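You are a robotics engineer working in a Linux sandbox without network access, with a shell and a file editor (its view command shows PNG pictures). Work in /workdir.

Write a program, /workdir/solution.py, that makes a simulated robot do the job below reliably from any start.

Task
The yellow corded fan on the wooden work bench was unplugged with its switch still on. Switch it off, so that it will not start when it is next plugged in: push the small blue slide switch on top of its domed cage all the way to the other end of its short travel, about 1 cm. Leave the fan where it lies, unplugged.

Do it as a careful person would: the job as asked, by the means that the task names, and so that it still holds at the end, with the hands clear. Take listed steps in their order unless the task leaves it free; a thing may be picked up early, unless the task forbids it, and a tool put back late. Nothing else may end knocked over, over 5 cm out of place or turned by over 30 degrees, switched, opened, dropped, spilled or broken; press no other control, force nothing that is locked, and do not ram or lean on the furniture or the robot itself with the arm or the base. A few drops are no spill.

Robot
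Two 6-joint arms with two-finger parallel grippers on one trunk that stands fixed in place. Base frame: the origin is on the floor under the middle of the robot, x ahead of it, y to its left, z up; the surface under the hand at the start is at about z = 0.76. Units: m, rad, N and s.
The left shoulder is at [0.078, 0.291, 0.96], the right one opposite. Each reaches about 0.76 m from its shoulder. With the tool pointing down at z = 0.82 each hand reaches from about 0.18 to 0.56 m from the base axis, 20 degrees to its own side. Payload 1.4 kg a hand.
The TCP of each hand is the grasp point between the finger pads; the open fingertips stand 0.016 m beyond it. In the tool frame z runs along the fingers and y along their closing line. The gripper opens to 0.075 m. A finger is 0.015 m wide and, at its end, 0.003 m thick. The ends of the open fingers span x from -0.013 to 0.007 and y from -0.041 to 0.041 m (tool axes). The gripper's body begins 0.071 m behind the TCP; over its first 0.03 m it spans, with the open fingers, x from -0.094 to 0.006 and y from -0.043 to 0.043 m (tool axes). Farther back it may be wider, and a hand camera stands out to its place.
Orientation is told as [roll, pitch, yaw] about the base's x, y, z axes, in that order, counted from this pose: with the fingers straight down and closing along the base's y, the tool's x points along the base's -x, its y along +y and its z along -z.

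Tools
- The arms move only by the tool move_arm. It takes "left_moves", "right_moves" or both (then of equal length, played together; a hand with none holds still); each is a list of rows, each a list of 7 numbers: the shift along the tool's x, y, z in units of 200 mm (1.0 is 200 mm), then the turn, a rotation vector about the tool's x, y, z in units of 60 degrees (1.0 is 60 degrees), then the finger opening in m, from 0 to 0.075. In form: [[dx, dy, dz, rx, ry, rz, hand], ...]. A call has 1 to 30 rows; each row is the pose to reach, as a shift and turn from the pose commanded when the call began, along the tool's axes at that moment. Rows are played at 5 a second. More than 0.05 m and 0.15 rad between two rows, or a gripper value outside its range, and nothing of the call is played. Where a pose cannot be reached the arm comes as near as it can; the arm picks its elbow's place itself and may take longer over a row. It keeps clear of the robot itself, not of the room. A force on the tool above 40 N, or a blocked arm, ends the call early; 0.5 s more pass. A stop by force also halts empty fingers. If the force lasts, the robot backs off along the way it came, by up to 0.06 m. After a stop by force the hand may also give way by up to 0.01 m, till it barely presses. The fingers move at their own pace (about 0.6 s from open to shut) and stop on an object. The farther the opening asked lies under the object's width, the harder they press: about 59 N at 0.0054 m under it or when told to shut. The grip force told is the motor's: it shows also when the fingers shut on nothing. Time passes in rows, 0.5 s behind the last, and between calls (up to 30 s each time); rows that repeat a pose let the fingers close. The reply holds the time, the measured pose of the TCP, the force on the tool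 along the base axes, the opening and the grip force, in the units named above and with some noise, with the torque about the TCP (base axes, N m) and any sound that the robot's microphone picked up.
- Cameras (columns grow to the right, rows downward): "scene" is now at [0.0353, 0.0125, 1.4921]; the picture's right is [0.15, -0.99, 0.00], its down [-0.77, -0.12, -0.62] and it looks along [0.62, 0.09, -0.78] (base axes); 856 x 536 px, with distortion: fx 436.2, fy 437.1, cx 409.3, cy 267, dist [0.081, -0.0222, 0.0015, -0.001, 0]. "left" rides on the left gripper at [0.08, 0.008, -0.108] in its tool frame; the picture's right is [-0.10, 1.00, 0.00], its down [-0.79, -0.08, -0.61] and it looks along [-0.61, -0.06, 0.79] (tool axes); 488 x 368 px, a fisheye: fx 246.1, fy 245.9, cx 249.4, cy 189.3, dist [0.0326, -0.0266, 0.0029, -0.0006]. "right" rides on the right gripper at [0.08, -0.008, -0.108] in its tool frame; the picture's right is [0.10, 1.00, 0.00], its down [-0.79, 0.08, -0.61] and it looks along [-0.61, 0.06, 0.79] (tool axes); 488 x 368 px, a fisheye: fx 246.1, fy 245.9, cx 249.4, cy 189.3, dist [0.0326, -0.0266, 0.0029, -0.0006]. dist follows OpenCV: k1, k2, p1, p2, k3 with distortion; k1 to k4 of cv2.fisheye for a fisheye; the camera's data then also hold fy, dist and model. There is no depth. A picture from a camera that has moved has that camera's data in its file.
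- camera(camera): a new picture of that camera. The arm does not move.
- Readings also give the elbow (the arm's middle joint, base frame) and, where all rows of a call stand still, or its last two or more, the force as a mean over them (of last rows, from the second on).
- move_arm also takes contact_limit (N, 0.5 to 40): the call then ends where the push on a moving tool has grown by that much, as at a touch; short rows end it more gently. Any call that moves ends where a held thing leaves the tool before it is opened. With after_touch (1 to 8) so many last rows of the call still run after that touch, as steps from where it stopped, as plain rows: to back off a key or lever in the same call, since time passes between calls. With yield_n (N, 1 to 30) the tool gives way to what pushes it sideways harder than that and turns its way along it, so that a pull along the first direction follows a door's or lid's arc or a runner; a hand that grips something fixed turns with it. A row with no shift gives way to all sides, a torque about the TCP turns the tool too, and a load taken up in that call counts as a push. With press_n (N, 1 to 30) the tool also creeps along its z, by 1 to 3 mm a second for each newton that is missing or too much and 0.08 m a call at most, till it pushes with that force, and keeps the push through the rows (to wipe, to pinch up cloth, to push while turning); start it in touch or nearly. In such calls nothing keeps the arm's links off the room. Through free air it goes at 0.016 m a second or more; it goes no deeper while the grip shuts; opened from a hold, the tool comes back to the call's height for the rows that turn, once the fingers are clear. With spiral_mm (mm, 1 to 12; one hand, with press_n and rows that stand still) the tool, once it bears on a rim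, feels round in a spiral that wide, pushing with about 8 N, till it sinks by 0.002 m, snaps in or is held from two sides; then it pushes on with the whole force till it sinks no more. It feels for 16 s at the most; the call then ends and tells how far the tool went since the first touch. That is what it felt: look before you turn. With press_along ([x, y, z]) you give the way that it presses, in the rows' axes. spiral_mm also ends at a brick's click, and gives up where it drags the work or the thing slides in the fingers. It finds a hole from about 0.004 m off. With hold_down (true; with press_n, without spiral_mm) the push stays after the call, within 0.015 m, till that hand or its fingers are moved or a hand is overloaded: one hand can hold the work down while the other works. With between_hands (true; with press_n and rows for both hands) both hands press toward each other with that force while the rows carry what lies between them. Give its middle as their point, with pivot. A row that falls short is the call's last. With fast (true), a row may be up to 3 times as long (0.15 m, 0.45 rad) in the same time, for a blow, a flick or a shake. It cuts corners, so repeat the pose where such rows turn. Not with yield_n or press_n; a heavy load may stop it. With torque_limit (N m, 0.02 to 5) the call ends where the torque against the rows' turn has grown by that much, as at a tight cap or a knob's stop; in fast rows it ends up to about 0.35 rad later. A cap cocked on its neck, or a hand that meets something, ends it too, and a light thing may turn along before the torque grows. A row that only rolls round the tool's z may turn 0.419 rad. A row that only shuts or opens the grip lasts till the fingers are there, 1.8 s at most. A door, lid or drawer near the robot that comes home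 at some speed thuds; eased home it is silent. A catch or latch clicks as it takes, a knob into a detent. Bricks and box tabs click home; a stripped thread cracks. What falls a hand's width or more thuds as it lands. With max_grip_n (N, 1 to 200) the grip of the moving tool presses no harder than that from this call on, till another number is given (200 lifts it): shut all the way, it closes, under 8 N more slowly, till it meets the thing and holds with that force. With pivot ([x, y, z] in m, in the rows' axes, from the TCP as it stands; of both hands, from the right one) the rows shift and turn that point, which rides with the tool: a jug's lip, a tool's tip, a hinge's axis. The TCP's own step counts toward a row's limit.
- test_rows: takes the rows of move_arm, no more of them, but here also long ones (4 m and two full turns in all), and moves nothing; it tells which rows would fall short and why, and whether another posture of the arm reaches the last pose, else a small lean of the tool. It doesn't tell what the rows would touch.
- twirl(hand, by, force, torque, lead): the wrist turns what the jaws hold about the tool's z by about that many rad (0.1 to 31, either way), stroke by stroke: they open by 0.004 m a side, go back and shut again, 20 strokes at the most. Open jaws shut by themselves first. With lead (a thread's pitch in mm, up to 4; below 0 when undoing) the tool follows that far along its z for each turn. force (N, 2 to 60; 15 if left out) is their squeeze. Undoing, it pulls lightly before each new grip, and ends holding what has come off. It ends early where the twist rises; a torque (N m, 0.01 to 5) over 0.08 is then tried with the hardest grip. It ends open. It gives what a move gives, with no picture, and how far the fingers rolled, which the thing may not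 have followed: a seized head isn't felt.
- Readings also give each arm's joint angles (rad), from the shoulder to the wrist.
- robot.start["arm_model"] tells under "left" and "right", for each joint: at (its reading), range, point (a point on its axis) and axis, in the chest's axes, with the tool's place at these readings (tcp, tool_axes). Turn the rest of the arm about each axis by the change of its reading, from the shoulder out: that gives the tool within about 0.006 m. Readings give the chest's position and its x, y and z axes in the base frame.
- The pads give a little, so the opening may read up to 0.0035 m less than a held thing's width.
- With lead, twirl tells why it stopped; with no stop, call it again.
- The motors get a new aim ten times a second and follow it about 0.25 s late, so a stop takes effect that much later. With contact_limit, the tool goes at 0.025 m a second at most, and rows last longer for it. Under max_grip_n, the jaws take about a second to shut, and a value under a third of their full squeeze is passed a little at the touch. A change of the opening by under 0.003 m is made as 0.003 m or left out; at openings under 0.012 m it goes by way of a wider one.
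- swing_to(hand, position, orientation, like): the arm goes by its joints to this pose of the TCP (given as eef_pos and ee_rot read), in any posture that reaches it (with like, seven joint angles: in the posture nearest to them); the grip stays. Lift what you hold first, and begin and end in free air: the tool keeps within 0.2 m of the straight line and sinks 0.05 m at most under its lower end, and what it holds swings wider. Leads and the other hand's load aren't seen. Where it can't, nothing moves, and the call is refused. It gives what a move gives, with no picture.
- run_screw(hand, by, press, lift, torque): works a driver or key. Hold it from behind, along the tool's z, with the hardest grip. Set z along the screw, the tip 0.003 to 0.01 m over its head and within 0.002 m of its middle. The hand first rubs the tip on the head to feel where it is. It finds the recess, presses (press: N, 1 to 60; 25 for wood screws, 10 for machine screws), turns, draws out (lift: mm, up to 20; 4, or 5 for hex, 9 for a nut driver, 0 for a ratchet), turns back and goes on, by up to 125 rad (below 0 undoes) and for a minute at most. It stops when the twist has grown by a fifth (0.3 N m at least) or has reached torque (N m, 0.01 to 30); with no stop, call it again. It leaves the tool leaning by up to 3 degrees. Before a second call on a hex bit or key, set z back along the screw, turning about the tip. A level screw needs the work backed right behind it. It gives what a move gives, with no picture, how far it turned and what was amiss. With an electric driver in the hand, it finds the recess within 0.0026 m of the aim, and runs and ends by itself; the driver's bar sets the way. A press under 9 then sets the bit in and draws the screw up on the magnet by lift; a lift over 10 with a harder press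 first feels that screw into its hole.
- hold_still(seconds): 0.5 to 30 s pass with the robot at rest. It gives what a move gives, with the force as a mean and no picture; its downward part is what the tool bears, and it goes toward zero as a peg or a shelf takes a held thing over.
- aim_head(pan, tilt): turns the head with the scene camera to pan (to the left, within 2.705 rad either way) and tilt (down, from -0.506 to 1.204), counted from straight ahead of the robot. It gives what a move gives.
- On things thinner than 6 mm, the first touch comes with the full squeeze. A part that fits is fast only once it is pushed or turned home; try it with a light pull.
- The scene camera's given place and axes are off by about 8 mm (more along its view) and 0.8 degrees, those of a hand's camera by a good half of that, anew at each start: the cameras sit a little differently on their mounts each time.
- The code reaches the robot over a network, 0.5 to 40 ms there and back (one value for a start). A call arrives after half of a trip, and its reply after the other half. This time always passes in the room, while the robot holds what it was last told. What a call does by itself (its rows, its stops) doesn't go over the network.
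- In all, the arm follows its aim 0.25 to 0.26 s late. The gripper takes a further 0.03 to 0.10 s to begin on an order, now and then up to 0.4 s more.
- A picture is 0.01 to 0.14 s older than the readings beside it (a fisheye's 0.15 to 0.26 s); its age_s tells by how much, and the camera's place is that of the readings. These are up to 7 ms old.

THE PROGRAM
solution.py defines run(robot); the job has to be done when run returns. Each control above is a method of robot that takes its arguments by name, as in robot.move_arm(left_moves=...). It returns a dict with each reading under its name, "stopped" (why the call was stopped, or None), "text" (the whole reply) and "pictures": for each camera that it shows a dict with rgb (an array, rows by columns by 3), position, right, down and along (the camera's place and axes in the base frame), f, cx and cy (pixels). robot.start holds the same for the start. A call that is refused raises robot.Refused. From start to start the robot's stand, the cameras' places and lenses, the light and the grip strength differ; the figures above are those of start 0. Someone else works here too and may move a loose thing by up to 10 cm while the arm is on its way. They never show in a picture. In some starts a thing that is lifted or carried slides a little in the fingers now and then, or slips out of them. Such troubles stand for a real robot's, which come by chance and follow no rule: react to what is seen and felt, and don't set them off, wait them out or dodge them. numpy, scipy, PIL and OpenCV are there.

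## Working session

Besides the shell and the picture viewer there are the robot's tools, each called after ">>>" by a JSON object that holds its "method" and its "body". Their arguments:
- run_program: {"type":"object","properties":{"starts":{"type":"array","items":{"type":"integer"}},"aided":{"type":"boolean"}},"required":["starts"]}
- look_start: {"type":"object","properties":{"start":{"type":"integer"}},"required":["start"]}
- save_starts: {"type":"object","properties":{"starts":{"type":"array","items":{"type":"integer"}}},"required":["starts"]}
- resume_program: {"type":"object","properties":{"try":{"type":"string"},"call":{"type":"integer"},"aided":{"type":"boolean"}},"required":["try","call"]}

Start 0 reads:
t: 0.0
left_eef_pos: [0.2935, 0.1559, 1.0159]
left_ee_rot: [-0.009, 0.002, -0.003]
left_wrist_force: [0.7, -0.5, 0.4]
left_ft_torque: [0.01, 0.04, 0.02]
left_finger_gap: 0.075
left_finger_force: 0.1
left_joint angles: [0.475, 0.161, 0.0, 1.51, 1.47, 1.562, 0.471]
left_elbow: [0.115, 0.272, 1.2209]
right_eef_pos: [0.3025, -0.1388, 1.0159]
right_ee_rot: [0.009, 0.0, 0.0]
right_wrist_force: [0.2, -0.6, 0.4]
right_ft_torque: [0.0, 0.0, 0.0]
right_finger_gap: 0.075
right_finger_force: 0.1
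right_joint angles: [0.508, 0.223, 0.0, 1.433, 1.48, 1.564, 0.508]
right_elbow: [0.128, -0.2621, 1.2169]
chest position: [-0.0002, 0.0001, 0.9602]
chest axes: [[1.0, -0.0005, 0.0], [0.0005, 1.0, 0.0], [0.0, 0.0, 1.0]]
head pan, tilt: [0.152, 0.897]
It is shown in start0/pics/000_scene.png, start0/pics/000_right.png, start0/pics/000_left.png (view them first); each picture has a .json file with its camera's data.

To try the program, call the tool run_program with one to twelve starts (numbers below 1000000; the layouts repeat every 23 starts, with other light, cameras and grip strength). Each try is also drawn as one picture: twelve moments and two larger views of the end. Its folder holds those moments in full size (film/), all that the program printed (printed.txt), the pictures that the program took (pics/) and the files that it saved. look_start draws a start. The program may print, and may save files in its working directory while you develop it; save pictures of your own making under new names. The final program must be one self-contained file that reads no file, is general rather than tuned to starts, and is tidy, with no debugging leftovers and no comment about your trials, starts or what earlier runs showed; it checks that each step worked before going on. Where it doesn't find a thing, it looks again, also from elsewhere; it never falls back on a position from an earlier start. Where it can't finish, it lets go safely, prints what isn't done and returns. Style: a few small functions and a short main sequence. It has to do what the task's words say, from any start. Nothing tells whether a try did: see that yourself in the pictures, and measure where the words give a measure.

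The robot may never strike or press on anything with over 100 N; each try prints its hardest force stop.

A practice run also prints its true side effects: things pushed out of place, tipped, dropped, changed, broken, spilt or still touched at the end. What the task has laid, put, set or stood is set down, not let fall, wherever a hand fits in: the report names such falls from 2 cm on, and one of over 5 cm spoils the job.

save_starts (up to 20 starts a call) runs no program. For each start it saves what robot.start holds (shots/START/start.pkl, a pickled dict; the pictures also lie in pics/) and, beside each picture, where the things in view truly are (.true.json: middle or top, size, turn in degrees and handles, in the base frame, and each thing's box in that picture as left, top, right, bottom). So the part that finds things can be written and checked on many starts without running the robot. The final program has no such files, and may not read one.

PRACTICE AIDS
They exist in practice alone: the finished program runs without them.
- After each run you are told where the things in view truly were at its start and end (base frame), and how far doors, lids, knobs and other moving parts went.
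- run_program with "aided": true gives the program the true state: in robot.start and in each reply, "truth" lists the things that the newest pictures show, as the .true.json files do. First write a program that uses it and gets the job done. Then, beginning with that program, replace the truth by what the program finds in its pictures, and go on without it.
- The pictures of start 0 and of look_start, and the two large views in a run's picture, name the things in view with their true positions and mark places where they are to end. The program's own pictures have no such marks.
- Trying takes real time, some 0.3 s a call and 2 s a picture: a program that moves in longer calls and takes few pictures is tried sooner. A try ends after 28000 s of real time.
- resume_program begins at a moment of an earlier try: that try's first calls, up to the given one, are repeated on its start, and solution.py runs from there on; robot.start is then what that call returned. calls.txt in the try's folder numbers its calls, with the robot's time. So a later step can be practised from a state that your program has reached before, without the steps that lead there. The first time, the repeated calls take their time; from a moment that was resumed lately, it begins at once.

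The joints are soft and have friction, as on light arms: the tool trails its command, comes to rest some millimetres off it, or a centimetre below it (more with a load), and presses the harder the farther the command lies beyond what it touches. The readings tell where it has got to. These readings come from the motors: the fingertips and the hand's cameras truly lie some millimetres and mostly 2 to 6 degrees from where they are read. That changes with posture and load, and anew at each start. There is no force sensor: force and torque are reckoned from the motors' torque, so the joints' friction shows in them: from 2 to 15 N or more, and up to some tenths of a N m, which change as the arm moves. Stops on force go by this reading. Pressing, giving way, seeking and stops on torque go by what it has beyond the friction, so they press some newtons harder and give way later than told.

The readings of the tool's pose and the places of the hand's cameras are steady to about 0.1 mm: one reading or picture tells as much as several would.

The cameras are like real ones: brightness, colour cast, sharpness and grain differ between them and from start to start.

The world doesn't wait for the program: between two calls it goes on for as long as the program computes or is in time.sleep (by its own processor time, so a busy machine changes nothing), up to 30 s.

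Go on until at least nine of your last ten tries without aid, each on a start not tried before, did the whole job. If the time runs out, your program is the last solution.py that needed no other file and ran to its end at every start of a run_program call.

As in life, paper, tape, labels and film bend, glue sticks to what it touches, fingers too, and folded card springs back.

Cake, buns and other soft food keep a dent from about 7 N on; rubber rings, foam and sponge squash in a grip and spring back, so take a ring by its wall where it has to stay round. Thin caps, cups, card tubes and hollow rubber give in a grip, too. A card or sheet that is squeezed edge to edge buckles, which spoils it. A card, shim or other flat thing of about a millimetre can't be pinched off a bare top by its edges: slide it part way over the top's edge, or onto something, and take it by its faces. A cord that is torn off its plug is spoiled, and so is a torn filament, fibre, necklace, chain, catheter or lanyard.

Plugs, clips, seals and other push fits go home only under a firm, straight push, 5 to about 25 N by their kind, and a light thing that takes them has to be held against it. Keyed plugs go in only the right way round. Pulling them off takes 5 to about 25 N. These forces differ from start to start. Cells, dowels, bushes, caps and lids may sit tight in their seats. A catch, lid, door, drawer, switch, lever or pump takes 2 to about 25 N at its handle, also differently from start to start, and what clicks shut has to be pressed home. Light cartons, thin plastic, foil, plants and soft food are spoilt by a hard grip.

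```bash
cd /workdir; ls -laR . | head -50; cat start0/pics/*.json
```

```text
.:
total 16
drwxr-xr-x  4 agent agent 4096 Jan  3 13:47 .
drwxr-xr-x 22 root  root  4096 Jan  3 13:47 ..
drwxr-xr-x  2 agent agent 4096 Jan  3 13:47 pics
drwxr-xr-x  3 agent agent 4096 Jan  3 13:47 start0

./pics:
total 8
drwxr-xr-x 2 agent agent 4096 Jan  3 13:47 .
drwxr-xr-x 4 agent agent 4096 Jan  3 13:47 ..

./start0:
total 12
drwxr-xr-x 3 agent agent 4096 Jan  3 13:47 .
drwxr-xr-x 4 agent agent 4096 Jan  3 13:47 ..
drwxr-xr-x 2 agent agent 4096 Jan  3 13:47 pics

./start0/pics:
total 1120
drwxr-xr-x 2 agent agent   4096 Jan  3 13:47 .
drwxr-xr-x 3 agent agent   4096 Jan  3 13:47 ..
-rw-r--r-- 1 agent agent    275 Jan  1  1970 000_left.json
-rw-r--r-- 1 agent agent 250544 Jan  1  1970 000_left.png
-rw-r--r-- 1 agent agent    276 Jan  1  1970 000_right.json
-rw-r--r-- 1 agent agent 252553 Jan  1  1970 000_right.png
-rw-r--r-- 1 agent agent    275 Jan  1  1970 000_scene.json
-rw-r--r-- 1 agent agent 615674 Jan  1  1970 000_scene.png
{"position": [0.2137, 0.165, 1.1245], "right": [0.1021, 0.9947, -0.0101], "down": [0.7873, -0.0746, 0.6121], "along": [0.6081, -0.0704, -0.7906], "f": 246.1, "cx": 249.4, "cy": 189.3, "fy": 245.9, "dist": [0.0326, -0.0266, 0.0029, -0.0006], "model": "fisheye", "age_s": 0.22}{"position": [0.2228, -0.1464, 1.1247], "right": [-0.0968, 0.9952, 0.0079], "down": [0.7866, 0.0716, 0.6133], "along": [0.6098, 0.0656, -0.7898], "f": 246.1, "cx": 249.4, "cy": 189.3, "fy": 245.9, "dist": [0.0326, -0.0266, 0.0029, -0.0006], "model": "fisheye", "age_s": 0.177}{"position": [0.0353, 0.0125, 1.4921], "right": [0.1513, -0.9885, 0.0], "down": [-0.7724, -0.1182, -0.6241], "along": [0.6169, 0.0944, -0.7814], "f": 436.2, "cx": 409.3, "cy": 267.0, "fy": 437.1, "dist": [0.081, -0.0222, 0.0015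, -0.001, 0], "model": "radial", "age_s": 0.016}
```

View /workdir/start0/pics/000_scene.png

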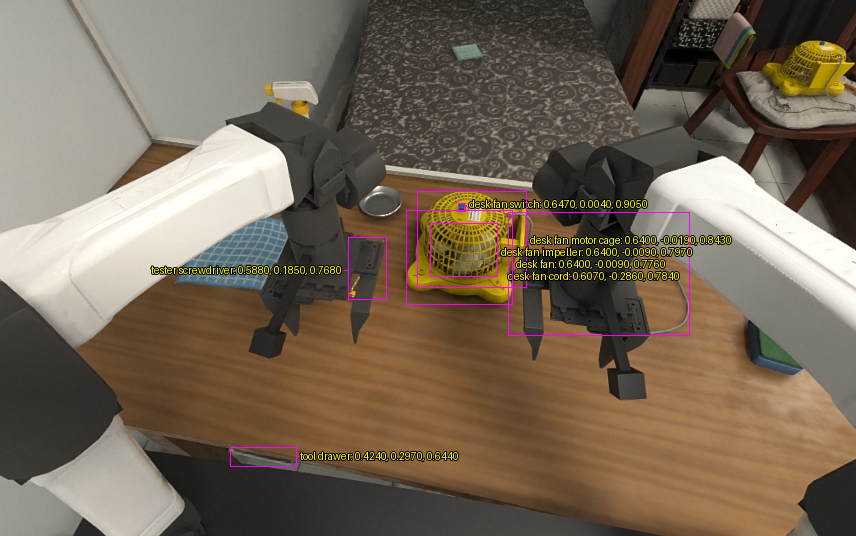

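View /workdir/start0/pics/000_right.png

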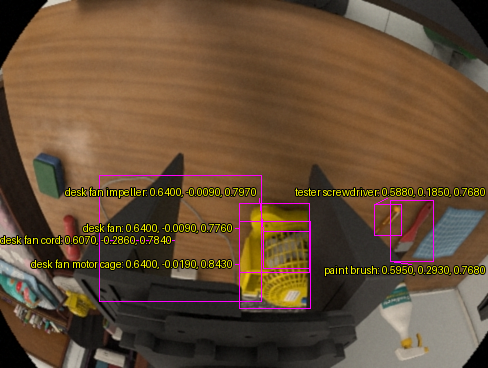

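View /workdir/start0/pics/000_left.png

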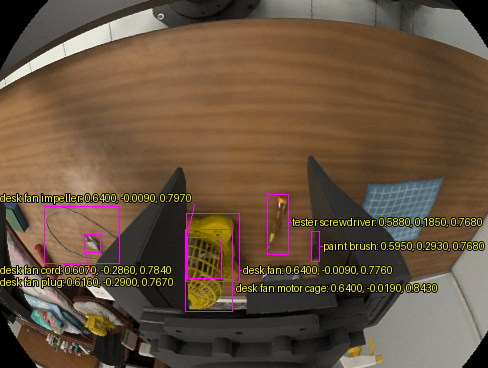

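>>> {"method": "save_starts", "body": {"starts": [0,1,2,3,4,5,6,7,8,9,10,11]}}

```text
shots/0: start.pkl, pics/000_scene.true.json, pics/000_right.true.json, pics/000_left.true.json
shots/1: start.pkl, pics/000_scene.true.json, pics/000_right.true.json, pics/000_left.true.json
shots/2: start.pkl, pics/000_scene.true.json, pics/000_right.true.json, pics/000_left.true.json
shots/3: start.pkl, pics/000_scene.true.json, pics/000_right.true.json, pics/000_left.true.json
shots/4: start.pkl, pics/000_scene.true.json, pics/000_right.true.json, pics/000_left.true.json
shots/5: start.pkl, pics/000_scene.true.json, pics/000_right.true.json, pics/000_left.true.json
shots/6: start.pkl, pics/000_scene.true.json, pics/000_right.true.json, pics/000_left.true.json
shots/7: start.pkl, pics/000_scene.true.json, pics/000_right.true.json, pics/000_left.true.json
shots/8: start.pkl, pics/000_scene.true.json, pics/000_right.true.json, pics/000_left.true.json
shots/9: start.pkl, pics/000_scene.true.json, pics/000_right.true.json, pics/000_left.true.json
shots/10: start.pkl, pics/000_scene.true.json, pics/000_right.true.json, pics/000_left.true.json
shots/11: start.pkl, pics/000_scene.true.json, pics/000_right.true.json, pics/000_left.true.json
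```

```bash
cd /workdir; ls -R . | head -40; nproc; python3 -c "import cv2,scipy,numpy,sys;print(cv2.__version__,scipy.__version__,numpy.__version__,sys.version)"; pip list 2>/dev/null | head -50
```

```text
.:
pics
shots
start0

./pics:

./shots:
0
1
10
11
2
3
4
5
6
7
8
9

./shots/0:
pics
start.pkl

./shots/0/pics:
000_left.json
000_left.png
000_left.true.json
000_right.json
000_right.png
000_right.true.json
000_scene.json
000_scene.png
000_scene.true.json

./shots/1:
pics
start.pkl

2
4.12.0 1.16.1 2.3.5 3.13.15 (main, Aug  5 2026, 12:25:43) [GCC 15.3.0]
```

>>> {"method": "save_starts", "body": {"starts": [12,13,14,15,16,17,18,19,20,21,22]}}

```text
shots/12: start.pkl, pics/000_scene.true.json, pics/000_right.true.json, pics/000_left.true.json
shots/13: start.pkl, pics/000_scene.true.json, pics/000_right.true.json, pics/000_left.true.json
shots/14: start.pkl, pics/000_scene.true.json, pics/000_right.true.json, pics/000_left.true.json
shots/15: start.pkl, pics/000_scene.true.json, pics/000_right.true.json, pics/000_left.true.json
shots/16: start.pkl, pics/000_scene.true.json, pics/000_right.true.json, pics/000_left.true.json
shots/17: start.pkl, pics/000_scene.true.json, pics/000_right.true.json, pics/000_left.true.json
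shots/18: start.pkl, pics/000_scene.true.json, pics/000_right.true.json, pics/000_left.true.json
shots/19: start.pkl, pics/000_scene.true.json, pics/000_right.true.json, pics/000_left.true.json
shots/20: start.pkl, pics/000_scene.true.json, pics/000_right.true.json, pics/000_left.true.json
shots/21: start.pkl, pics/000_scene.true.json, pics/000_right.true.json, pics/000_left.true.json
shots/22: start.pkl, pics/000_scene.true.json, pics/000_right.true.json, pics/000_left.true.json
```

```bash
cd /workdir; cat shots/0/pics/000_scene.true.json; echo; python3 -c "
import pickle
s=pickle.load(open('shots/0/start.pkl','rb'))
for k,v in s.items():
    if k=='pictures':
        for c,p in v.items(): print(c,{a:(b if a!='rgb' else b.shape) for a,b in p.items()})
    else: print(k,repr(v))
"
```

```text
{"time_s": 0.0, "things": [{"name": "desk fan switch", "centre": [0.647, 0.004, 0.905], "moves": "slides", "axis": [1.0, -0.05, 0.0], "now": 0.012, "shut_open": [0.0, 0.012], "box": [458, 203, 465, 211]}, {"name": "tester screwdriver", "centre": [0.588, 0.185, 0.768], "size": [0.172, 0.014, 0.019], "yaw": -13.0, "tilt": 30, "foot_top_z": [0.757, 0.779], "box": [348, 237, 386, 299]}, {"name": "desk fan motor cage", "centre": [0.64, -0.019, 0.843], "size": [0.18, 0.198, 0.116], "yaw": -3.0, "tilt": 0, "foot_top_z": [0.785, 0.9], "box": [417, 191, 526, 287]}, {"name": "desk fan cord", "centre": [0.607, -0.286, 0.784], "corners": [[0.671, -0.419, 0.762], [0.637, -0.086, 0.901], [0.507, -0.303, 0.762], [0.548, -0.433, 0.762]], "top_z": 0.913, "box": [508, 212, 689, 335]}, {"name": "tool drawer", "centre": [0.424, 0.297, 0.644], "handles": [[0.215, 0.307, 0.67]], "moves": "slides", "axis": [-1.0, 0.05, 0.0], "now": 0.0, "shut_open": [0.0, 0.32], "box": [230, 447, 296, 466]}, {"name": "paint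 brush", "centre": [0.595, 0.293, 0.768], "size": [0.22, 0.051, 0.017], "yaw": 2.0, "tilt": 0, "foot_top_z": [0.76, 0.777], "handles": [[0.531, 0.291, 0.768]]}, {"name": "desk fan impeller", "centre": [0.64, -0.009, 0.797], "moves": "turns", "axis": [0.0, 0.0, 1.0], "pivot": [0.64, -0.009, 0.792], "now": -0.0, "shut_open": [0.0, 360.0], "box": [430, 223, 497, 276]}, {"name": "desk fan plug", "centre": [0.616, -0.29, 0.767], "size": [0.035, 0.014, 0.05], "yaw": 97.0, "tilt": 90, "foot_top_z": [0.76, 0.774]}, {"name": "desk fan", "centre": [0.64, -0.009, 0.776], "size": [0.217, 0.217, 0.032], "yaw": -3.0, "tilt": 0, "foot_top_z": [0.76, 0.792], "box": [406, 210, 512, 304]}]}
stopped None
text 't: 0.0\nleft_eef_pos: [0.2935, 0.1559, 1.0159]\nleft_ee_rot: [-0.009, 0.002, -0.003]\nleft_wrist_force: [0.7, -0.5, 0.4]\nleft_ft_torque: [0.01, 0.04, 0.02]\nleft_finger_gap: 0.075\nleft_finger_force: 0.1\nleft_joint angles: [0.475, 0.161, 0.0, 1.51, 1.47, 1.562, 0.471]\nleft_elbow: [0.115, 0.272, 1.2209]\nright_eef_pos: [0.3025, -0.1388, 1.0159]\nright_ee_rot: [0.009, 0.0, 0.0]\nright_wrist_force: [0.2, -0.6, 0.4]\nright_ft_torque: [0.0, 0.0, 0.0]\nright_finger_gap: 0.075\nright_finger_force: 0.1\nright_joint angles: [0.508, 0.223, 0.0, 1.433, 1.48, 1.564, 0.508]\nright_elbow: [0.128, -0.2621, 1.2169]\nchest position: [-0.0002, 0.0001, 0.9602]\nchest axes: [[1.0, -0.0005, 0.0], [0.0005, 1.0, 0.0], [0.0, 0.0, 1.0]]\nhead pan, tilt: [0.152, 0.897]'
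t 0.0
left_eef_pos [0.2935, 0.1559, 1.0159]
left_ee_rot [-0.009, 0.002, -0.003]
left_wrist_force [0.7, -0.5, 0.4]
left_ft_torque [0.01, 0.04, 0.02]
left_finger_gap 0.075
left_finger_force 0.1
left_joint angles [0.475, 0.161, 0.0, 1.51, 1.47, 1.562, 0.471]
left_elbow [0.115, 0.272, 1.2209]
right_eef_pos [0.3025, -0.1388, 1.0159]
right_ee_rot [0.009, 0.0, 0.0]
right_wrist_force [0.2, -0.6, 0.4]
right_ft_torque [0.0, 0.0, 0.0]
right_finger_gap 0.075
right_finger_force 0.1
right_joint angles [0.508, 0.223, 0.0, 1.433, 1.48, 1.564, 0.508]
right_elbow [0.128, -0.2621, 1.2169]
chest position [-0.0002, 0.0001, 0.9602]
chest axes [[1.0, -0.0005, 0.0], [0.0005, 1.0, 0.0], [0.0, 0.0, 1.0]]
head pan, tilt [0.152, 0.897]
scene {'position': array([0.0353, 0.0125, 1.4921]), 'right': array([ 0.1513, -0.9885,  0.    ]), 'down': array([-0.7724, -0.1182, -0.6241]), 'along': array([ 0.6169,  0.0944, -0.7814]), 'f': 436.2, 'cx': 409.3, 'cy': 267.0, 'fy': 437.1, 'dist': array([ 0.081 , -0.0222,  0.0015, -0.001 ,  0.    ]), 'model': 'radial', 'age_s': 0.016, 'rgb': (536, 856, 3)}
right {'position': array([ 0.2228, -0.1464,  1.1247]), 'right': array([-0.0968,  0.9952,  0.0079]), 'down': array([0.7866, 0.0716, 0.6133]), 'along': array([ 0.6098,  0.0656, -0.7898]), 'f': 246.1, 'cx': 249.4, 'cy': 189.3, 'fy': 245.9, 'dist': array([ 0.0326, -0.0266,  0.0029, -0.0006]), 'model': 'fisheye', 'age_s': 0.177, 'rgb': (368, 488, 3)}
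left {'position': array([0.2137, 0.165 , 1.1245]), 'right': array([ 0.1021,  0.9947, -0.0101]), 'down': array([ 0.7873, -0.0746,  0.6121]), 'along': array([ 0.6081, -0.0704, -0.7906]), 'f': 246.1, 'cx': 249.4, 'cy': 189.3, 'fy': 245.9, 'dist': array([ 0.0326, -0.0266,  0.0029, -0.0006]), 'model': 'fisheye', 'age_s': 0.22, 'rgb': (368, 488, 3)}
arm_model {'left': {'at': [0.47421, 0.16022, 0.0, 1.50901, 1.46974, 1.56172, 0.47089], 'range': [[-2.58309, 3.01942], [-1.53589, 2.05949], [0.0, 0.0], [0.03491, 3.05433], [-1.53589, 1.53589], [0.03491, 3.10669], [-2.05949, 2.05949]], 'point': [[0.06, 0.3, -0.0409], [0.0778, 0.2908, 0.0], [0.0778, 0.2908, 0.0], [0.1153, 0.2716, 0.2606], [0.3374, 0.1576, 0.2962], [0.3727, 0.1395, 0.2223], [0.3375, 0.1572, 0.1869]], 'axis': [[0.0, 0.0, -1.0], [0.4567, 0.8896, 0.0], [0.0, 0.0, 0.0], [0.4567, 0.8896, 0.0], [0.4567, 0.8896, 0.0], [0.8896, -0.4567, 0.0025], [0.0019, 0.0091, 1.0]], 'slides': [False, False, False, False, False, False, False], 'tcp': [0.2933, 0.1561, 0.056], 'tool_axes': [[-1.0, 0.0035, 0.0019], [0.0035, 1.0, -0.0091], [-0.0019, -0.0091, -1.0]]}, 'right': {'at': [0.50859, 0.22358, 0.0, 1.43361, 1.48039, 1.56294, 0.50859], 'range': [[-2.58309, 3.01942], [-1.53589, 2.05949], [0.0, 0.0], [0.03491, 3.05433], [-1.53589, 1.53589], [0.03491, 3.10669], [-2.05949, 2.05949]], 'point': [[0.06, -0.3, -0.0409], [0.0775, -0.2902, 0.0], [0.0775, -0.2902, 0.0], [0.1286, -0.2617, 0.2574], [0.3463, -0.1403, 0.2961], [0.3811, -0.121, 0.2222], [0.3465, -0.1399, 0.1868]], 'axis': [[0.0, 0.0, 1.0], [-0.487, 0.8734, 0.0], [0.0, 0.0, 0.0], [-0.487, 0.8734, 0.0], [-0.487, 0.8734, 0.0], [-0.8734, -0.487, -0.004], [-0.0003, 0.0088, -1.0]], 'slides': [False, False, False, False, False, False, False], 'tcp': [0.3025, -0.1388, 0.0558], 'tool_axes': [[-1.0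, -0.0002, 0.0003], [-0.0001, 1.0, 0.0088], [-0.0003, 0.0088, -1.0]]}}
```

```bash
cd /workdir; cat > tab.py <<'E'
import json,pickle,numpy as np,cv2
ims=[];crops=[]
for i in range(23):
    s=pickle.load(open(f'shots/{i}/start.pkl','rb'))
    T={}
    for c in ['left','right','scene']:
        for t in json.load(open(f'shots/{i}/pics/000_{c}.true.json'))['things']:
            if c!='scene': t.pop('box',None)
            T[t['name']]=t
    sw=T.get('desk fan switch',{});f=T.get('desk fan',{});cg=T.get('desk fan motor cage',{})
    print(i,sw.get('centre'),sw.get('axis'),sw.get('now'),sw.get('shut_open'),sw.get('box'),'|',f.get('centre'),f.get('size'),f.get('yaw'),f.get('foot_top_z'),cg.get('foot_top_z'),s['head pan, tilt'],s['left_eef_pos'],s['right_eef_pos'], s['chest position'])
    im=s['pictures']['scene']['rgb'][...,::-1].copy()
    b=f.get('box') or cg.get('box')
    cx,cy=(b[0]+b[2])//2,(b[1]+b[3])//2-10
    c=cv2.getRectSubPix(im,(140,140),(cx,cy)); c=cv2.resize(c,None,fx=2.3,fy=2.3,interpolation=cv2.INTER_CUBIC)
    cv2.putText(c,str(i),(5,20),0,0.7,(255,255,255),2);crops.append(c)
    im=cv2.resize(im,None,fx=.5,fy=.5,interpolation=cv2.INTER_AREA);cv2.putText(im,str(i),(5,20),0,0.7,(255,0,255),2);ims.append(im)
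ims.append(ims[0]*0);crops.append(crops[0]*0)
cv2.imwrite('all.png',np.vstack([np.hstack(ims[k:k+4]) for k in range(0,24,4)]))
cv2.imwrite('crops.png',np.vstack([np.hstack(crops[k:k+6]) for k in range(0,24,6)]))
E
python3 tab.py
```

```text
0 [0.647, 0.004, 0.905] [1.0, -0.05, 0.0] 0.012 [0.0, 0.012] [458, 203, 465, 211] | [0.64, -0.009, 0.776] [0.217, 0.217, 0.032] -3.0 [0.76, 0.792] [0.785, 0.9] [0.152, 0.897] [0.2935, 0.1559, 1.0159] [0.3025, -0.1388, 1.0159] [-0.0002, 0.0001, 0.9602]
1 [0.643, -0.112, 0.905] [0.99, -0.11, 0.0] 0.012 [0.0, 0.012] [482, 296, 488, 303] | [0.636, -0.125, 0.776] [0.217, 0.217, 0.032] -6.0 [0.76, 0.792] [0.785, 0.9] [0.049, 0.721] [0.2596, 0.0799, 1.0161] [0.3135, -0.2353, 1.0149] [0.0001, 0.0001, 0.9601]
2 [0.614, 0.006, 0.905] [1.0, 0.05, 0.0] 0.012 [0.0, 0.012] [533, 186, 541, 193] | [0.609, -0.009, 0.776] [0.217, 0.217, 0.032] 3.0 [0.76, 0.792] [0.785, 0.9] [0.398, 1.028] [0.2553, 0.0962, 1.0157] [0.3053, -0.1355, 1.0157] [0.0, -0.0001, 0.96]
3 [0.64, 0.08, 0.905] [1.0, 0.09, 0.0] 0.012 [0.0, 0.012] [441, 252, 445, 258] | [0.635, 0.065, 0.776] [0.217, 0.217, 0.032] 5.0 [0.76, 0.792] [0.785, 0.9] [0.222, 0.805] [0.3007, 0.1479, 1.0159] [0.2602, -0.0774, 1.0155] [0.0002, -0.0001, 0.96]
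4 [0.626, 0.004, 0.905] [1.0, 0.08, 0.0] 0.012 [0.0, 0.012] None | [0.621, -0.01, 0.776] [0.217, 0.217, 0.032] 5.0 [0.76, 0.792] [0.785, 0.9] [-0.354, 0.951] [0.2573, 0.0922, 1.0153] [0.2534, -0.0976, 1.0154] [0.0001, -0.0002, 0.96]
5 [0.652, -0.004, 0.905] [1.0, -0.02, 0.0] 0.012 [0.0, 0.012] [279, 309, 287, 317] | [0.646, -0.018, 0.776] [0.217, 0.217, 0.032] -1.0 [0.76, 0.792] [0.785, 0.9] [-0.363, 0.726] [0.301, 0.1434, 1.0173] [0.2957, -0.1535, 1.0158] [-0.0, 0.0, 0.9601]
6 [0.652, 0.102, 0.905] [0.99, 0.11, 0.0] 0.012 [0.0, 0.012] [342, 261, 347, 267] | [0.648, 0.088, 0.776] [0.217, 0.217, 0.032] 6.0 [0.76, 0.792] [0.785, 0.9] [-0.075, 0.796] [0.2971, 0.15, 1.0157] [0.2623, -0.0773, 1.0155] [-0.0, -0.0, 0.9602]
7 [0.657, -0.012, 0.905] [1.0, 0.04, 0.0] 0.012 [0.0, 0.012] [329, 338, 334, 345] | None None None None [0.785, 0.9] [-0.288, 0.604] [0.2564, 0.095, 1.0151] [0.255, -0.0983, 1.0153] [0.0002, -0.0001, 0.9599]
8 [0.647, 0.033, 0.905] [1.0, 0.04, 0.0] 0.012 [0.0, 0.012] [410, 178, 416, 184] | [0.642, 0.019, 0.776] [0.217, 0.217, 0.032] 2.0 [0.76, 0.792] [0.785, 0.9] [0.052, 0.986] [0.2986, 0.1498, 1.0156] [0.3054, -0.1349, 1.0159] [-0.0, -0.0001, 0.96]
9 [0.635, 0.107, 0.905] [0.99, 0.12, 0.0] 0.012 [0.0, 0.012] [428, 179, 435, 186] | [0.63, 0.093, 0.776] [0.217, 0.217, 0.032] 7.0 [0.76, 0.792] [0.785, 0.9] [0.223, 0.955] [0.2842, 0.1744, 1.0156] [0.2761, -0.0299, 1.0156] [-0.0, -0.0001, 0.9601]
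10 [0.647, -0.117, 0.905] [0.99, -0.12, 0.0] 0.012 [0.0, 0.012] [522, 199, 530, 206] | [0.64, -0.13, 0.776] [0.217, 0.217, 0.032] -7.0 [0.76, 0.792] [0.785, 0.9] [0.209, 0.951] [0.2694, 0.0461, 1.0166] [0.2833, -0.1732, 1.0153] [-0.0, 0.0, 0.9601]
11 [0.63, 0.028, 0.905] [1.0, 0.09, 0.0] 0.012 [0.0, 0.012] [483, 280, 489, 286] | [0.625, 0.013, 0.776] [0.217, 0.217, 0.032] 5.0 [0.76, 0.792] [0.785, 0.9] [0.279, 0.754] [0.2872, 0.1647, 1.0148] [0.2637, -0.073, 1.0155] [-0.0001, 0.0, 0.9599]
12 None None None None None | [0.648, 0.048, 0.776] [0.217, 0.217, 0.032] 2.0 [0.76, 0.792] [0.785, 0.9] [-0.276, 0.979] [0.2954, 0.1575, 1.0158] [0.2656, -0.0568, 1.0164] [-0.0001, -0.0002, 0.9601]
13 [0.653, -0.031, 0.905] [1.0, 0.02, 0.0] 0.012 [0.0, 0.012] [479, 271, 485, 278] | None None None None [0.785, 0.9] [0.188, 0.763] [0.2572, 0.0859, 1.0156] [0.2507, -0.1043, 1.0153] [-0.0001, 0.0, 0.9599]
14 [0.619, 0.0, 0.905] [1.0, -0.03, 0.0] 0.012 [0.0, 0.012] [436, 298, 443, 306] | [0.612, -0.014, 0.776] [0.217, 0.217, 0.032] -2.0 [0.76, 0.792] [0.785, 0.9] [0.082, 0.73] [0.2561, 0.0961, 1.0154] [0.2557, -0.0945, 1.0153] [0.0, 0.0001, 0.9598]
15 [0.622, -0.023, 0.905] [1.0, 0.04, 0.0] 0.012 [0.0, 0.012] None | [0.617, -0.037, 0.776] [0.217, 0.217, 0.032] 3.0 [0.76, 0.792] [0.785, 0.9] [-0.257, 0.59] [0.2595, 0.0863, 1.0158] [0.2534, -0.1017, 1.0154] [0.0001, -0.0001, 0.96]
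16 [0.633, 0.067, 0.905] [0.99, 0.11, 0.0] 0.012 [0.0, 0.012] [260, 215, 269, 224] | [0.629, 0.052, 0.776] [0.217, 0.217, 0.032] 6.0 [0.76, 0.792] [0.785, 0.9] [-0.307, 0.929] [0.3025, 0.1397, 1.0162] [0.2603, -0.0847, 1.0158] [-0.0002, 0.0001, 0.96]
17 [0.661, -0.021, 0.905] [1.0, 0.02, 0.0] 0.012 [0.0, 0.012] [439, 364, 444, 372] | None None None None [0.785, 0.9] [0.063, 0.55] [0.2592, 0.088, 1.0155] [0.2527, -0.1049, 1.0151] [0.0001, 0.0, 0.9601]
18 [0.636, -0.056, 0.905] [1.0, -0.05, 0.0] 0.012 [0.0, 0.012] [373, 316, 378, 323] | [0.629, -0.069, 0.776] [0.217, 0.217, 0.032] -3.0 [0.76, 0.792] [0.785, 0.9] [-0.208, 0.641] [0.2602, 0.0856, 1.0154] [0.3018, -0.1414, 1.0155] [0.0001, -0.0001, 0.96]
19 [0.651, 0.064, 0.905] [1.0, 0.1, 0.0] 0.012 [0.0, 0.012] [410, 355, 415, 361] | None None None None [0.785, 0.9] [0.072, 0.538] [0.2831, 0.1756, 1.0155] [0.2565, -0.0933, 1.016] [0.0, 0.0001, 0.9599]
20 [0.619, -0.023, 0.905] [1.0, 0.0, 0.0] 0.012 [0.0, 0.012] [405, 246, 411, 252] | [0.613, -0.037, 0.776] [0.217, 0.217, 0.032] 0.0 [0.76, 0.792] [0.785, 0.9] [-0.023, 0.841] [0.2539, 0.0971, 1.0158] [0.3029, -0.148, 1.0194] [0.0, 0.0, 0.96]
21 [0.615, -0.063, 0.905] [0.99, -0.12, 0.0] 0.012 [0.0, 0.012] [527, 190, 534, 198] | [0.607, -0.076, 0.776] [0.217, 0.217, 0.032] -7.0 [0.76, 0.792] [0.785, 0.9] [0.297, 1.002] [0.2628, 0.0704, 1.0162] [0.2828, -0.1745, 1.0149] [0.0001, -0.0002, 0.9601]
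22 [0.626, 0.063, 0.905] [0.99, 0.11, 0.0] 0.012 [0.0, 0.012] [533, 182, 541, 190] | [0.622, 0.049, 0.776] [0.217, 0.217, 0.032] 6.0 [0.76, 0.792] [0.785, 0.9] [0.494, 1.028] [0.2851, 0.1759, 1.0158] [0.2638, -0.0654, 1.0159] [-0.0, 0.0, 0.9602]
```

View /workdir/all.png

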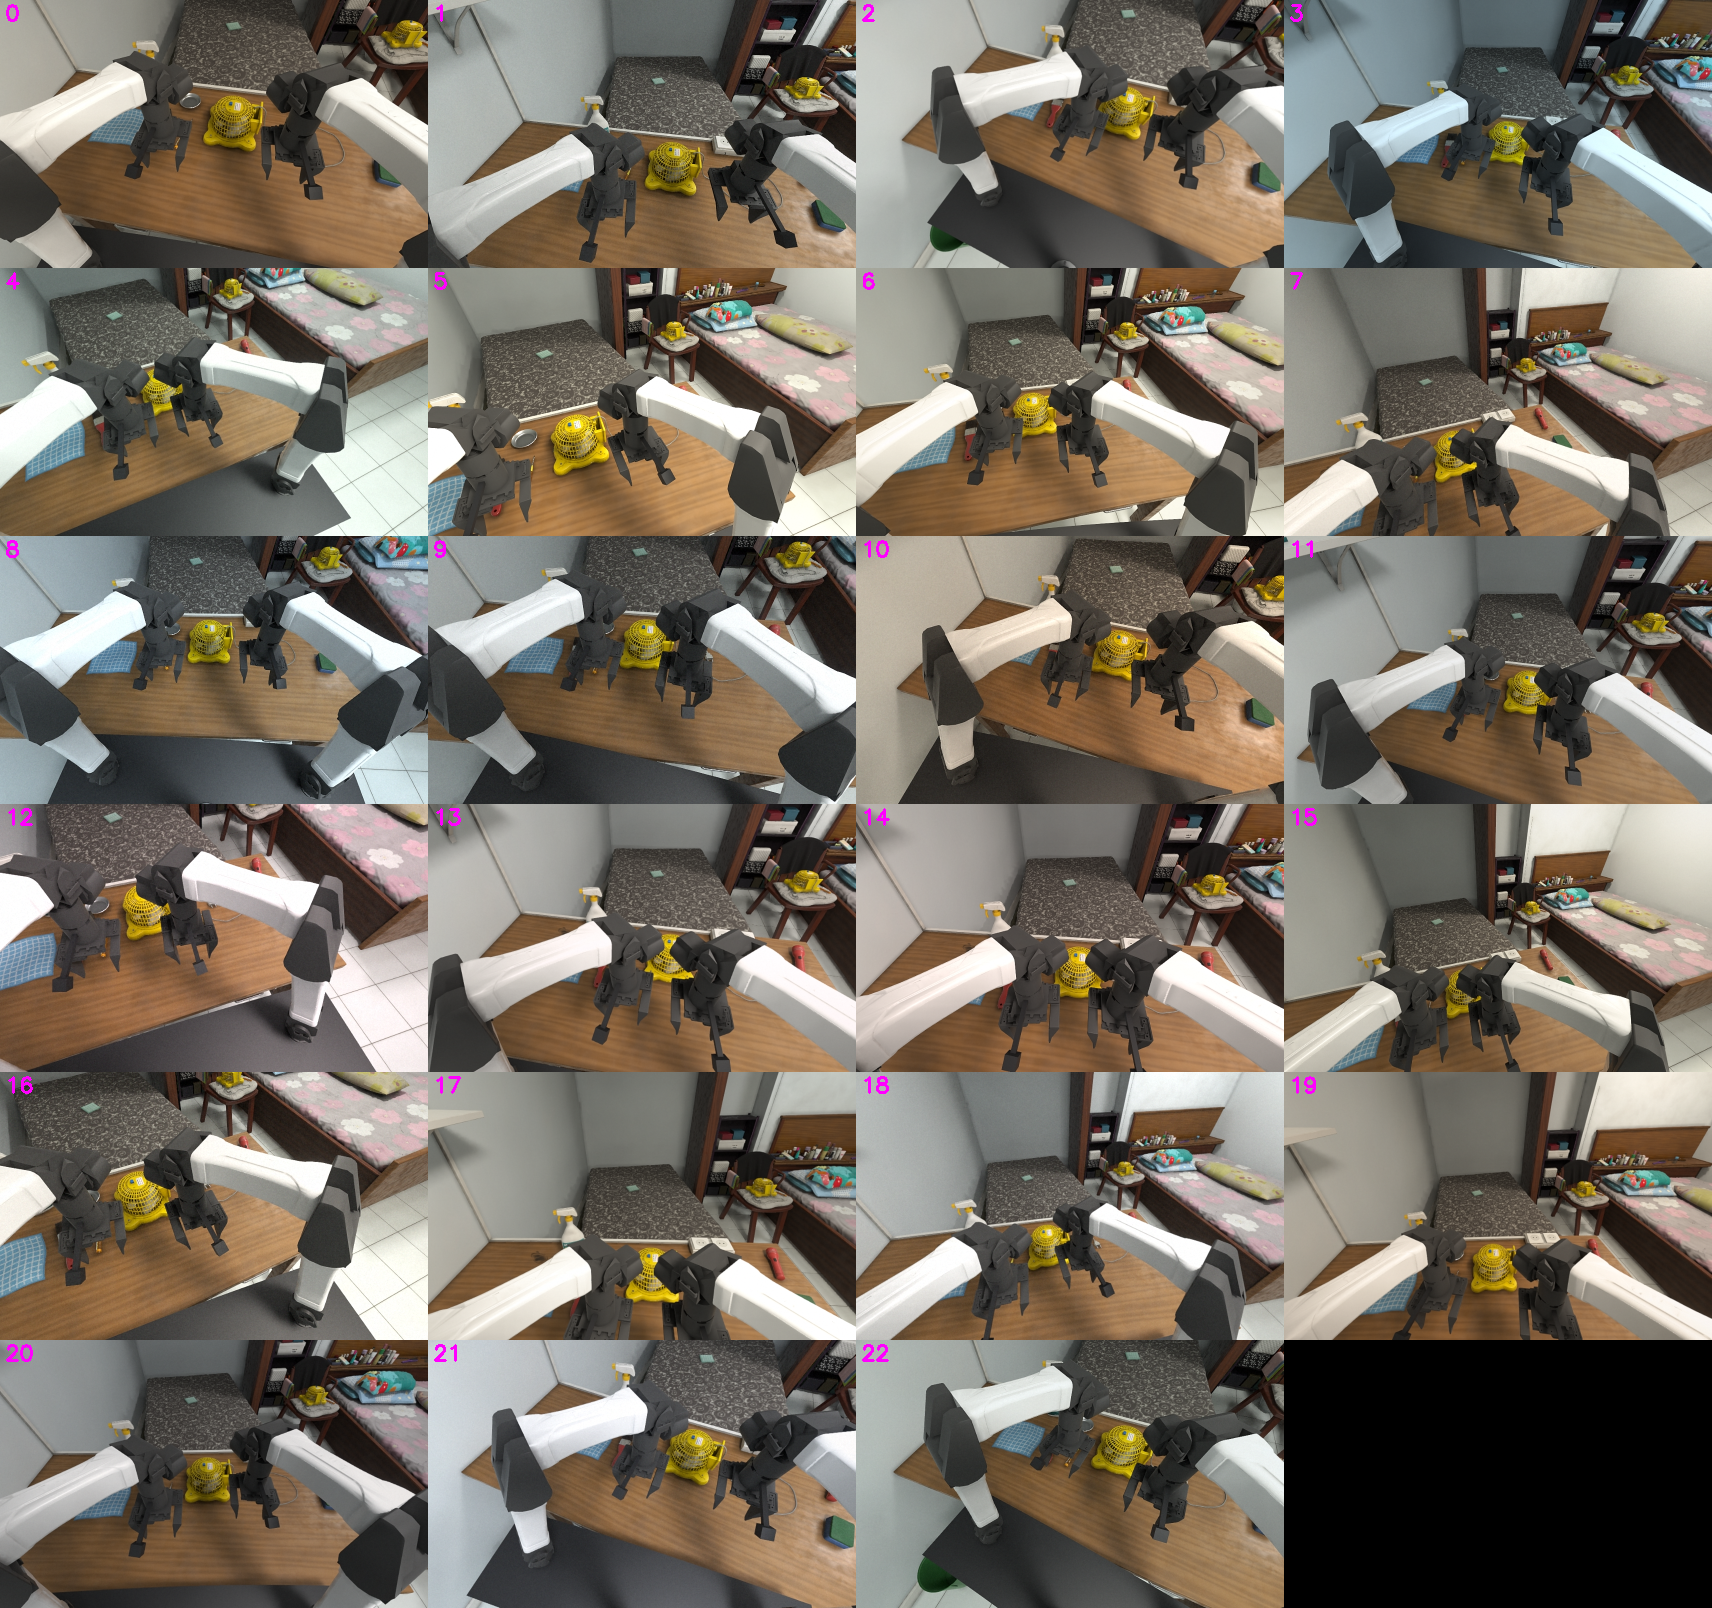

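View /workdir/crops.png

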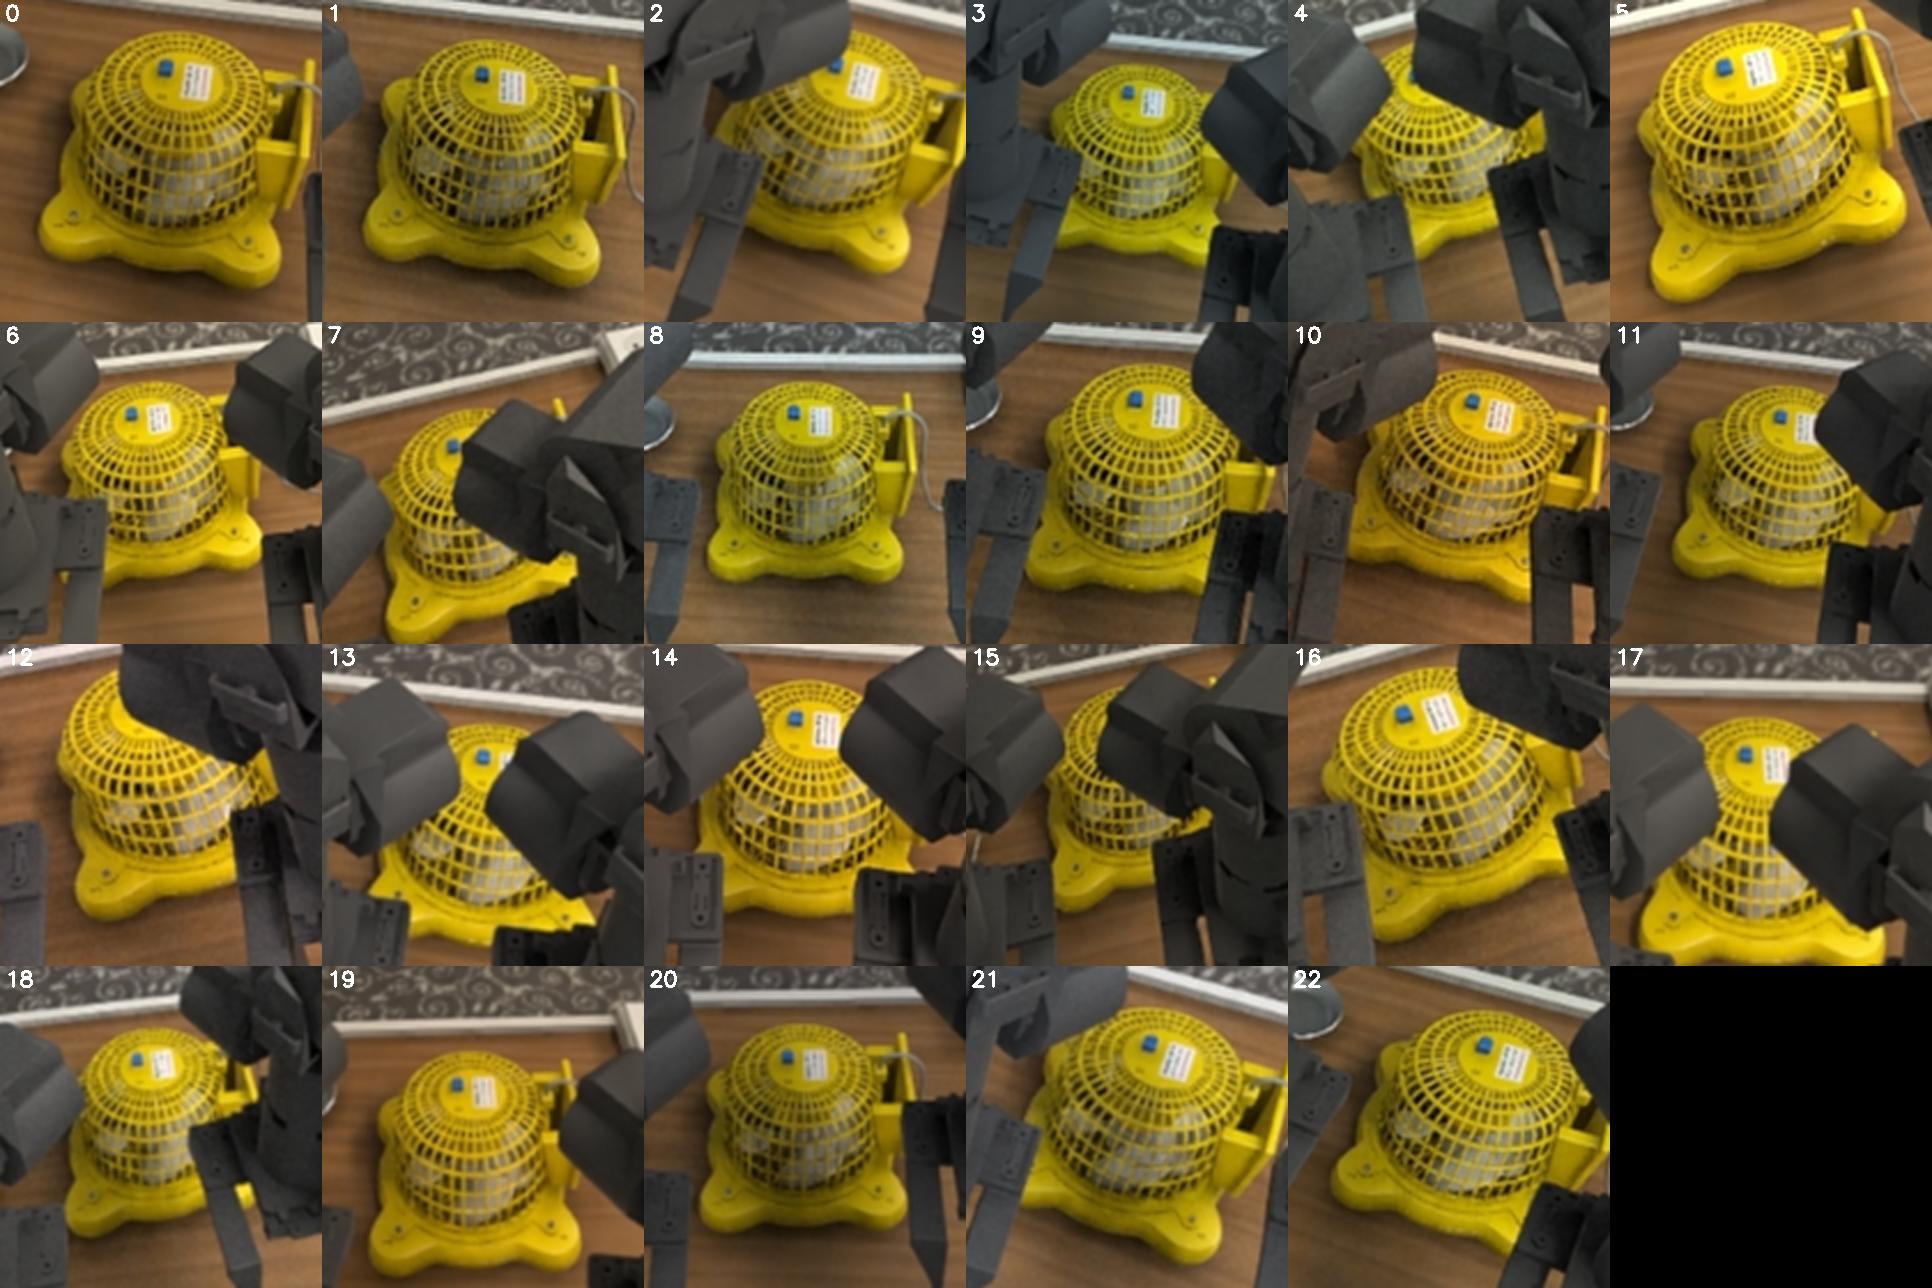

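```bash
cd /workdir; cat > kin.py <<'E'
import pickle,numpy as np
from scipy.spatial.transform import Rotation as Ro
from scipy.optimize import least_squares
s=pickle.load(open('/workdir/shots/0/start.pkl','rb'))
R0=np.diag([-1.,1,-1])
def rot(rpy): return Ro.from_euler('xyz',rpy).as_matrix()@R0
def fk(h,q,full=False):
    m=s['arm_model'][h];R=np.eye(3);t=np.zeros(3);pts=[]
    for a,pt,ax,qq in zip(m['at'],m['point'],m['axis'],q):
        pts.append(R@np.array(pt)+t+[0,0,.96])
        if not any(ax): continue
        r=Ro.from_rotvec(np.array(ax)/np.linalg.norm(ax)*(qq-a)).as_matrix()
        t=t+R@(pt-r@np.array(pt));R=R@r
    p=R@m['tcp']+t+[0,0,.96];A=R@np.array(m['tool_axes']).T
    return (p,A,pts) if full else (p,A)
def ik(h,p,R,q0=None):
    m=s['arm_model'][h];rg=np.array(m['range']);idx=[0,1,3,4,5,6]
    def f(x):
        q=np.zeros(7);q[idx]=x;pp,A=fk(h,q)
        return np.r_[pp-p,0.2*Ro.from_matrix(A@R.T).as_rotvec()]
    r=least_squares(f,np.array(m['at'] if q0 is None else q0)[idx],bounds=(rg[idx,0],rg[idx,1]))
    q=np.zeros(7);q[idx]=r.x
    return q,np.linalg.norm(r.fun)
if __name__=='__main__':
  np.set_printoptions(precision=2,suppress=True)
  for p in [(0.62,0,0.915),(0.66,0,0.915),(0.66,0.1,0.915),(0.70,0,0.915),(0.74,0,0.915),(0.66,0,0.98)]:
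    for yaw in [0,-15,-27]:
        print(p,yaw,end=': ')
        for th in range(30,95,5):
            q,e=ik('left',np.array(p),rot([0,-np.radians(th),np.radians(yaw)]))
            if e<1e-4: print(th,q);break
        else: print('none')
E
python3 kin.py
```

```text
(0.62, 0, 0.915) 0: 50 [0.58 1.02 0.   0.74 0.59 2.   0.4 ]
(0.62, 0, 0.915) -15: 45 [0.53 1.05 0.   0.66 0.67 1.76 0.19]
(0.62, 0, 0.915) -27: 45 [0.49 1.02 0.   0.72 0.62 1.59 0.02]
(0.66, 0, 0.915) 0: 55 [0.55 1.22 0.   0.42 0.62 2.01 0.34]
(0.66, 0, 0.915) -15: 55 [0.5  1.06 0.   0.75 0.39 1.77 0.14]
(0.66, 0, 0.915) -27: 50 [ 0.46  1.23  0.    0.36  0.68  1.56 -0.01]
(0.66, 0.1, 0.915) 0: 45 [0.37 1.06 0.   0.64 0.69 1.83 0.27]
(0.66, 0.1, 0.915) -15: 45 [0.33 1.   0.   0.76 0.6  1.62 0.05]
(0.66, 0.1, 0.915) -27: 45 [ 0.3   1.01  0.    0.74  0.62  1.45 -0.12]
(0.7, 0, 0.915) 0: 65 [0.53 1.3  0.   0.4  0.37 2.05 0.24]
(0.7, 0, 0.915) -15: 60 [0.47 1.33 0.   0.29 0.49 1.75 0.11]
(0.7, 0, 0.915) -27: 60 [ 0.43  1.25  0.    0.45  0.4   1.54 -0.02]
(0.74, 0, 0.915) 0: 80 [ 0.52  1.38  0.    0.47 -0.07  2.08  0.1 ]
(0.74, 0, 0.915) -15: 75 [ 0.45  1.28  0.    0.59 -0.03  1.76  0.05]
(0.74, 0, 0.915) -27: 75 [ 0.4   1.26  0.    0.63 -0.06  1.5  -0.02]
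(0.66, 0, 0.98) 0: 65 [0.57 0.98 0.   0.75 0.34 2.08 0.26]
(0.66, 0, 0.98) -15: 60 [0.51 0.97 0.   0.72 0.42 1.78 0.13]
(0.66, 0, 0.98) -27: 60 [ 0.46  0.94  0.    0.78  0.37  1.56 -0.  ]
```

```bash
cd /workdir; cat > lib.py <<'E'
import numpy as np, cv2
from scipy.spatial.transform import Rotation as Ro
np.set_printoptions(precision=4,suppress=True,linewidth=160)
R0=np.diag([-1.,1,-1])
def rot(rpy): return Ro.from_euler('xyz',rpy).as_matrix()@R0
def rpy(R): return Ro.from_matrix(R@R0).as_euler('xyz')
class Arm:
    def __init__(s,robot,side):
        s.r=robot;s.side=side;s.last=robot.start
        s.p=np.array(robot.start[side+'_eef_pos']);s.R=rot(robot.start[side+'_ee_rot']);s.gap=robot.start[side+'_finger_gap']
    def rows(s,p,R,gap,step,hold):
        d=s.R.T@(np.array(p)-s.p);w=Ro.from_matrix(s.R.T@R).as_rotvec()
        n=int(max(1,np.ceil(np.linalg.norm(d)/step),np.ceil(np.linalg.norm(w)/0.13)))
        return [[*(d*min(k,n)/n/0.2),*(w*min(k,n)/n/np.radians(60)),gap] for k in range(1,n+1+hold)]
    def go(s,p=None,R=None,gap=None,step=0.03,hold=1,**kw):
        p=s.p if p is None else np.array(p,float);R=s.R if R is None else R;gap=s.gap if gap is None else gap
        rep=s.r.move_arm(**{s.side+'_moves':[[float(x) for x in r] for r in s.rows(p,R,gap,step,hold)]},**kw)
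        s.p,s.R,s.gap,s.last=p,R,gap,rep
        print(s.side,'cmd',p,rpy(R),'got',np.array(rep[s.side+'_eef_pos'])-p,np.array(rep[s.side+'_ee_rot'])-rpy(R),'F',rep[s.side+'_wrist_force'],'gap',rep[s.side+'_finger_gap'],rep[s.side+'_finger_force'],rep['stopped'],list(rep['pictures']))
        return rep
def truth(rep,name):
    for t in rep.get('truth',[]):
        if t['name']==name: return t
E
cat > body.py <<'E'
def run(robot):
    print(type(robot.start['truth']), str(robot.start['truth'])[:300])
    sw=np.array(truth(robot.start,'desk fan switch')['centre'])
    L=Arm(robot,'left');Rr=Arm(robot,'right')
    r=Rr.go([0.33,-0.33,1.05],rot([0,-0.5,0.3]));print(r['text'])
    r=L.go([0.33,0.33,1.05],rot([0,-0.5,-0.3]))
    r=robot.aim_head(pan=0,tilt=0.8);print(r['text'],list(r['pictures']))
    r=robot.camera(camera='scene');print(r['text'],list(r['pictures']))
    r=L.go(sw+[-0.08,0.0,0.08],rot([0,-0.8,0]))
    r=L.go(sw+[-0.01,0.0,0.06],rot([0,-1.05,0]),gap=0.03)
    r=Rr.go(sw+[-0.1,-0.12,0.06],rot([0,-0.9,0.8]))
    r=L.go(sw+[0,0.0,0.035],rot([0,-1.0,0]),gap=0.03)
    for c in ['left','right','scene']: robot.camera(camera=c)
    r=L.go(gap=0.0,hold=4)
    for c in ['left','right','scene']: robot.camera(camera=c)
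    print(r['text'])
E
cat lib.py body.py > solution.py
```

```text
(no output)
```

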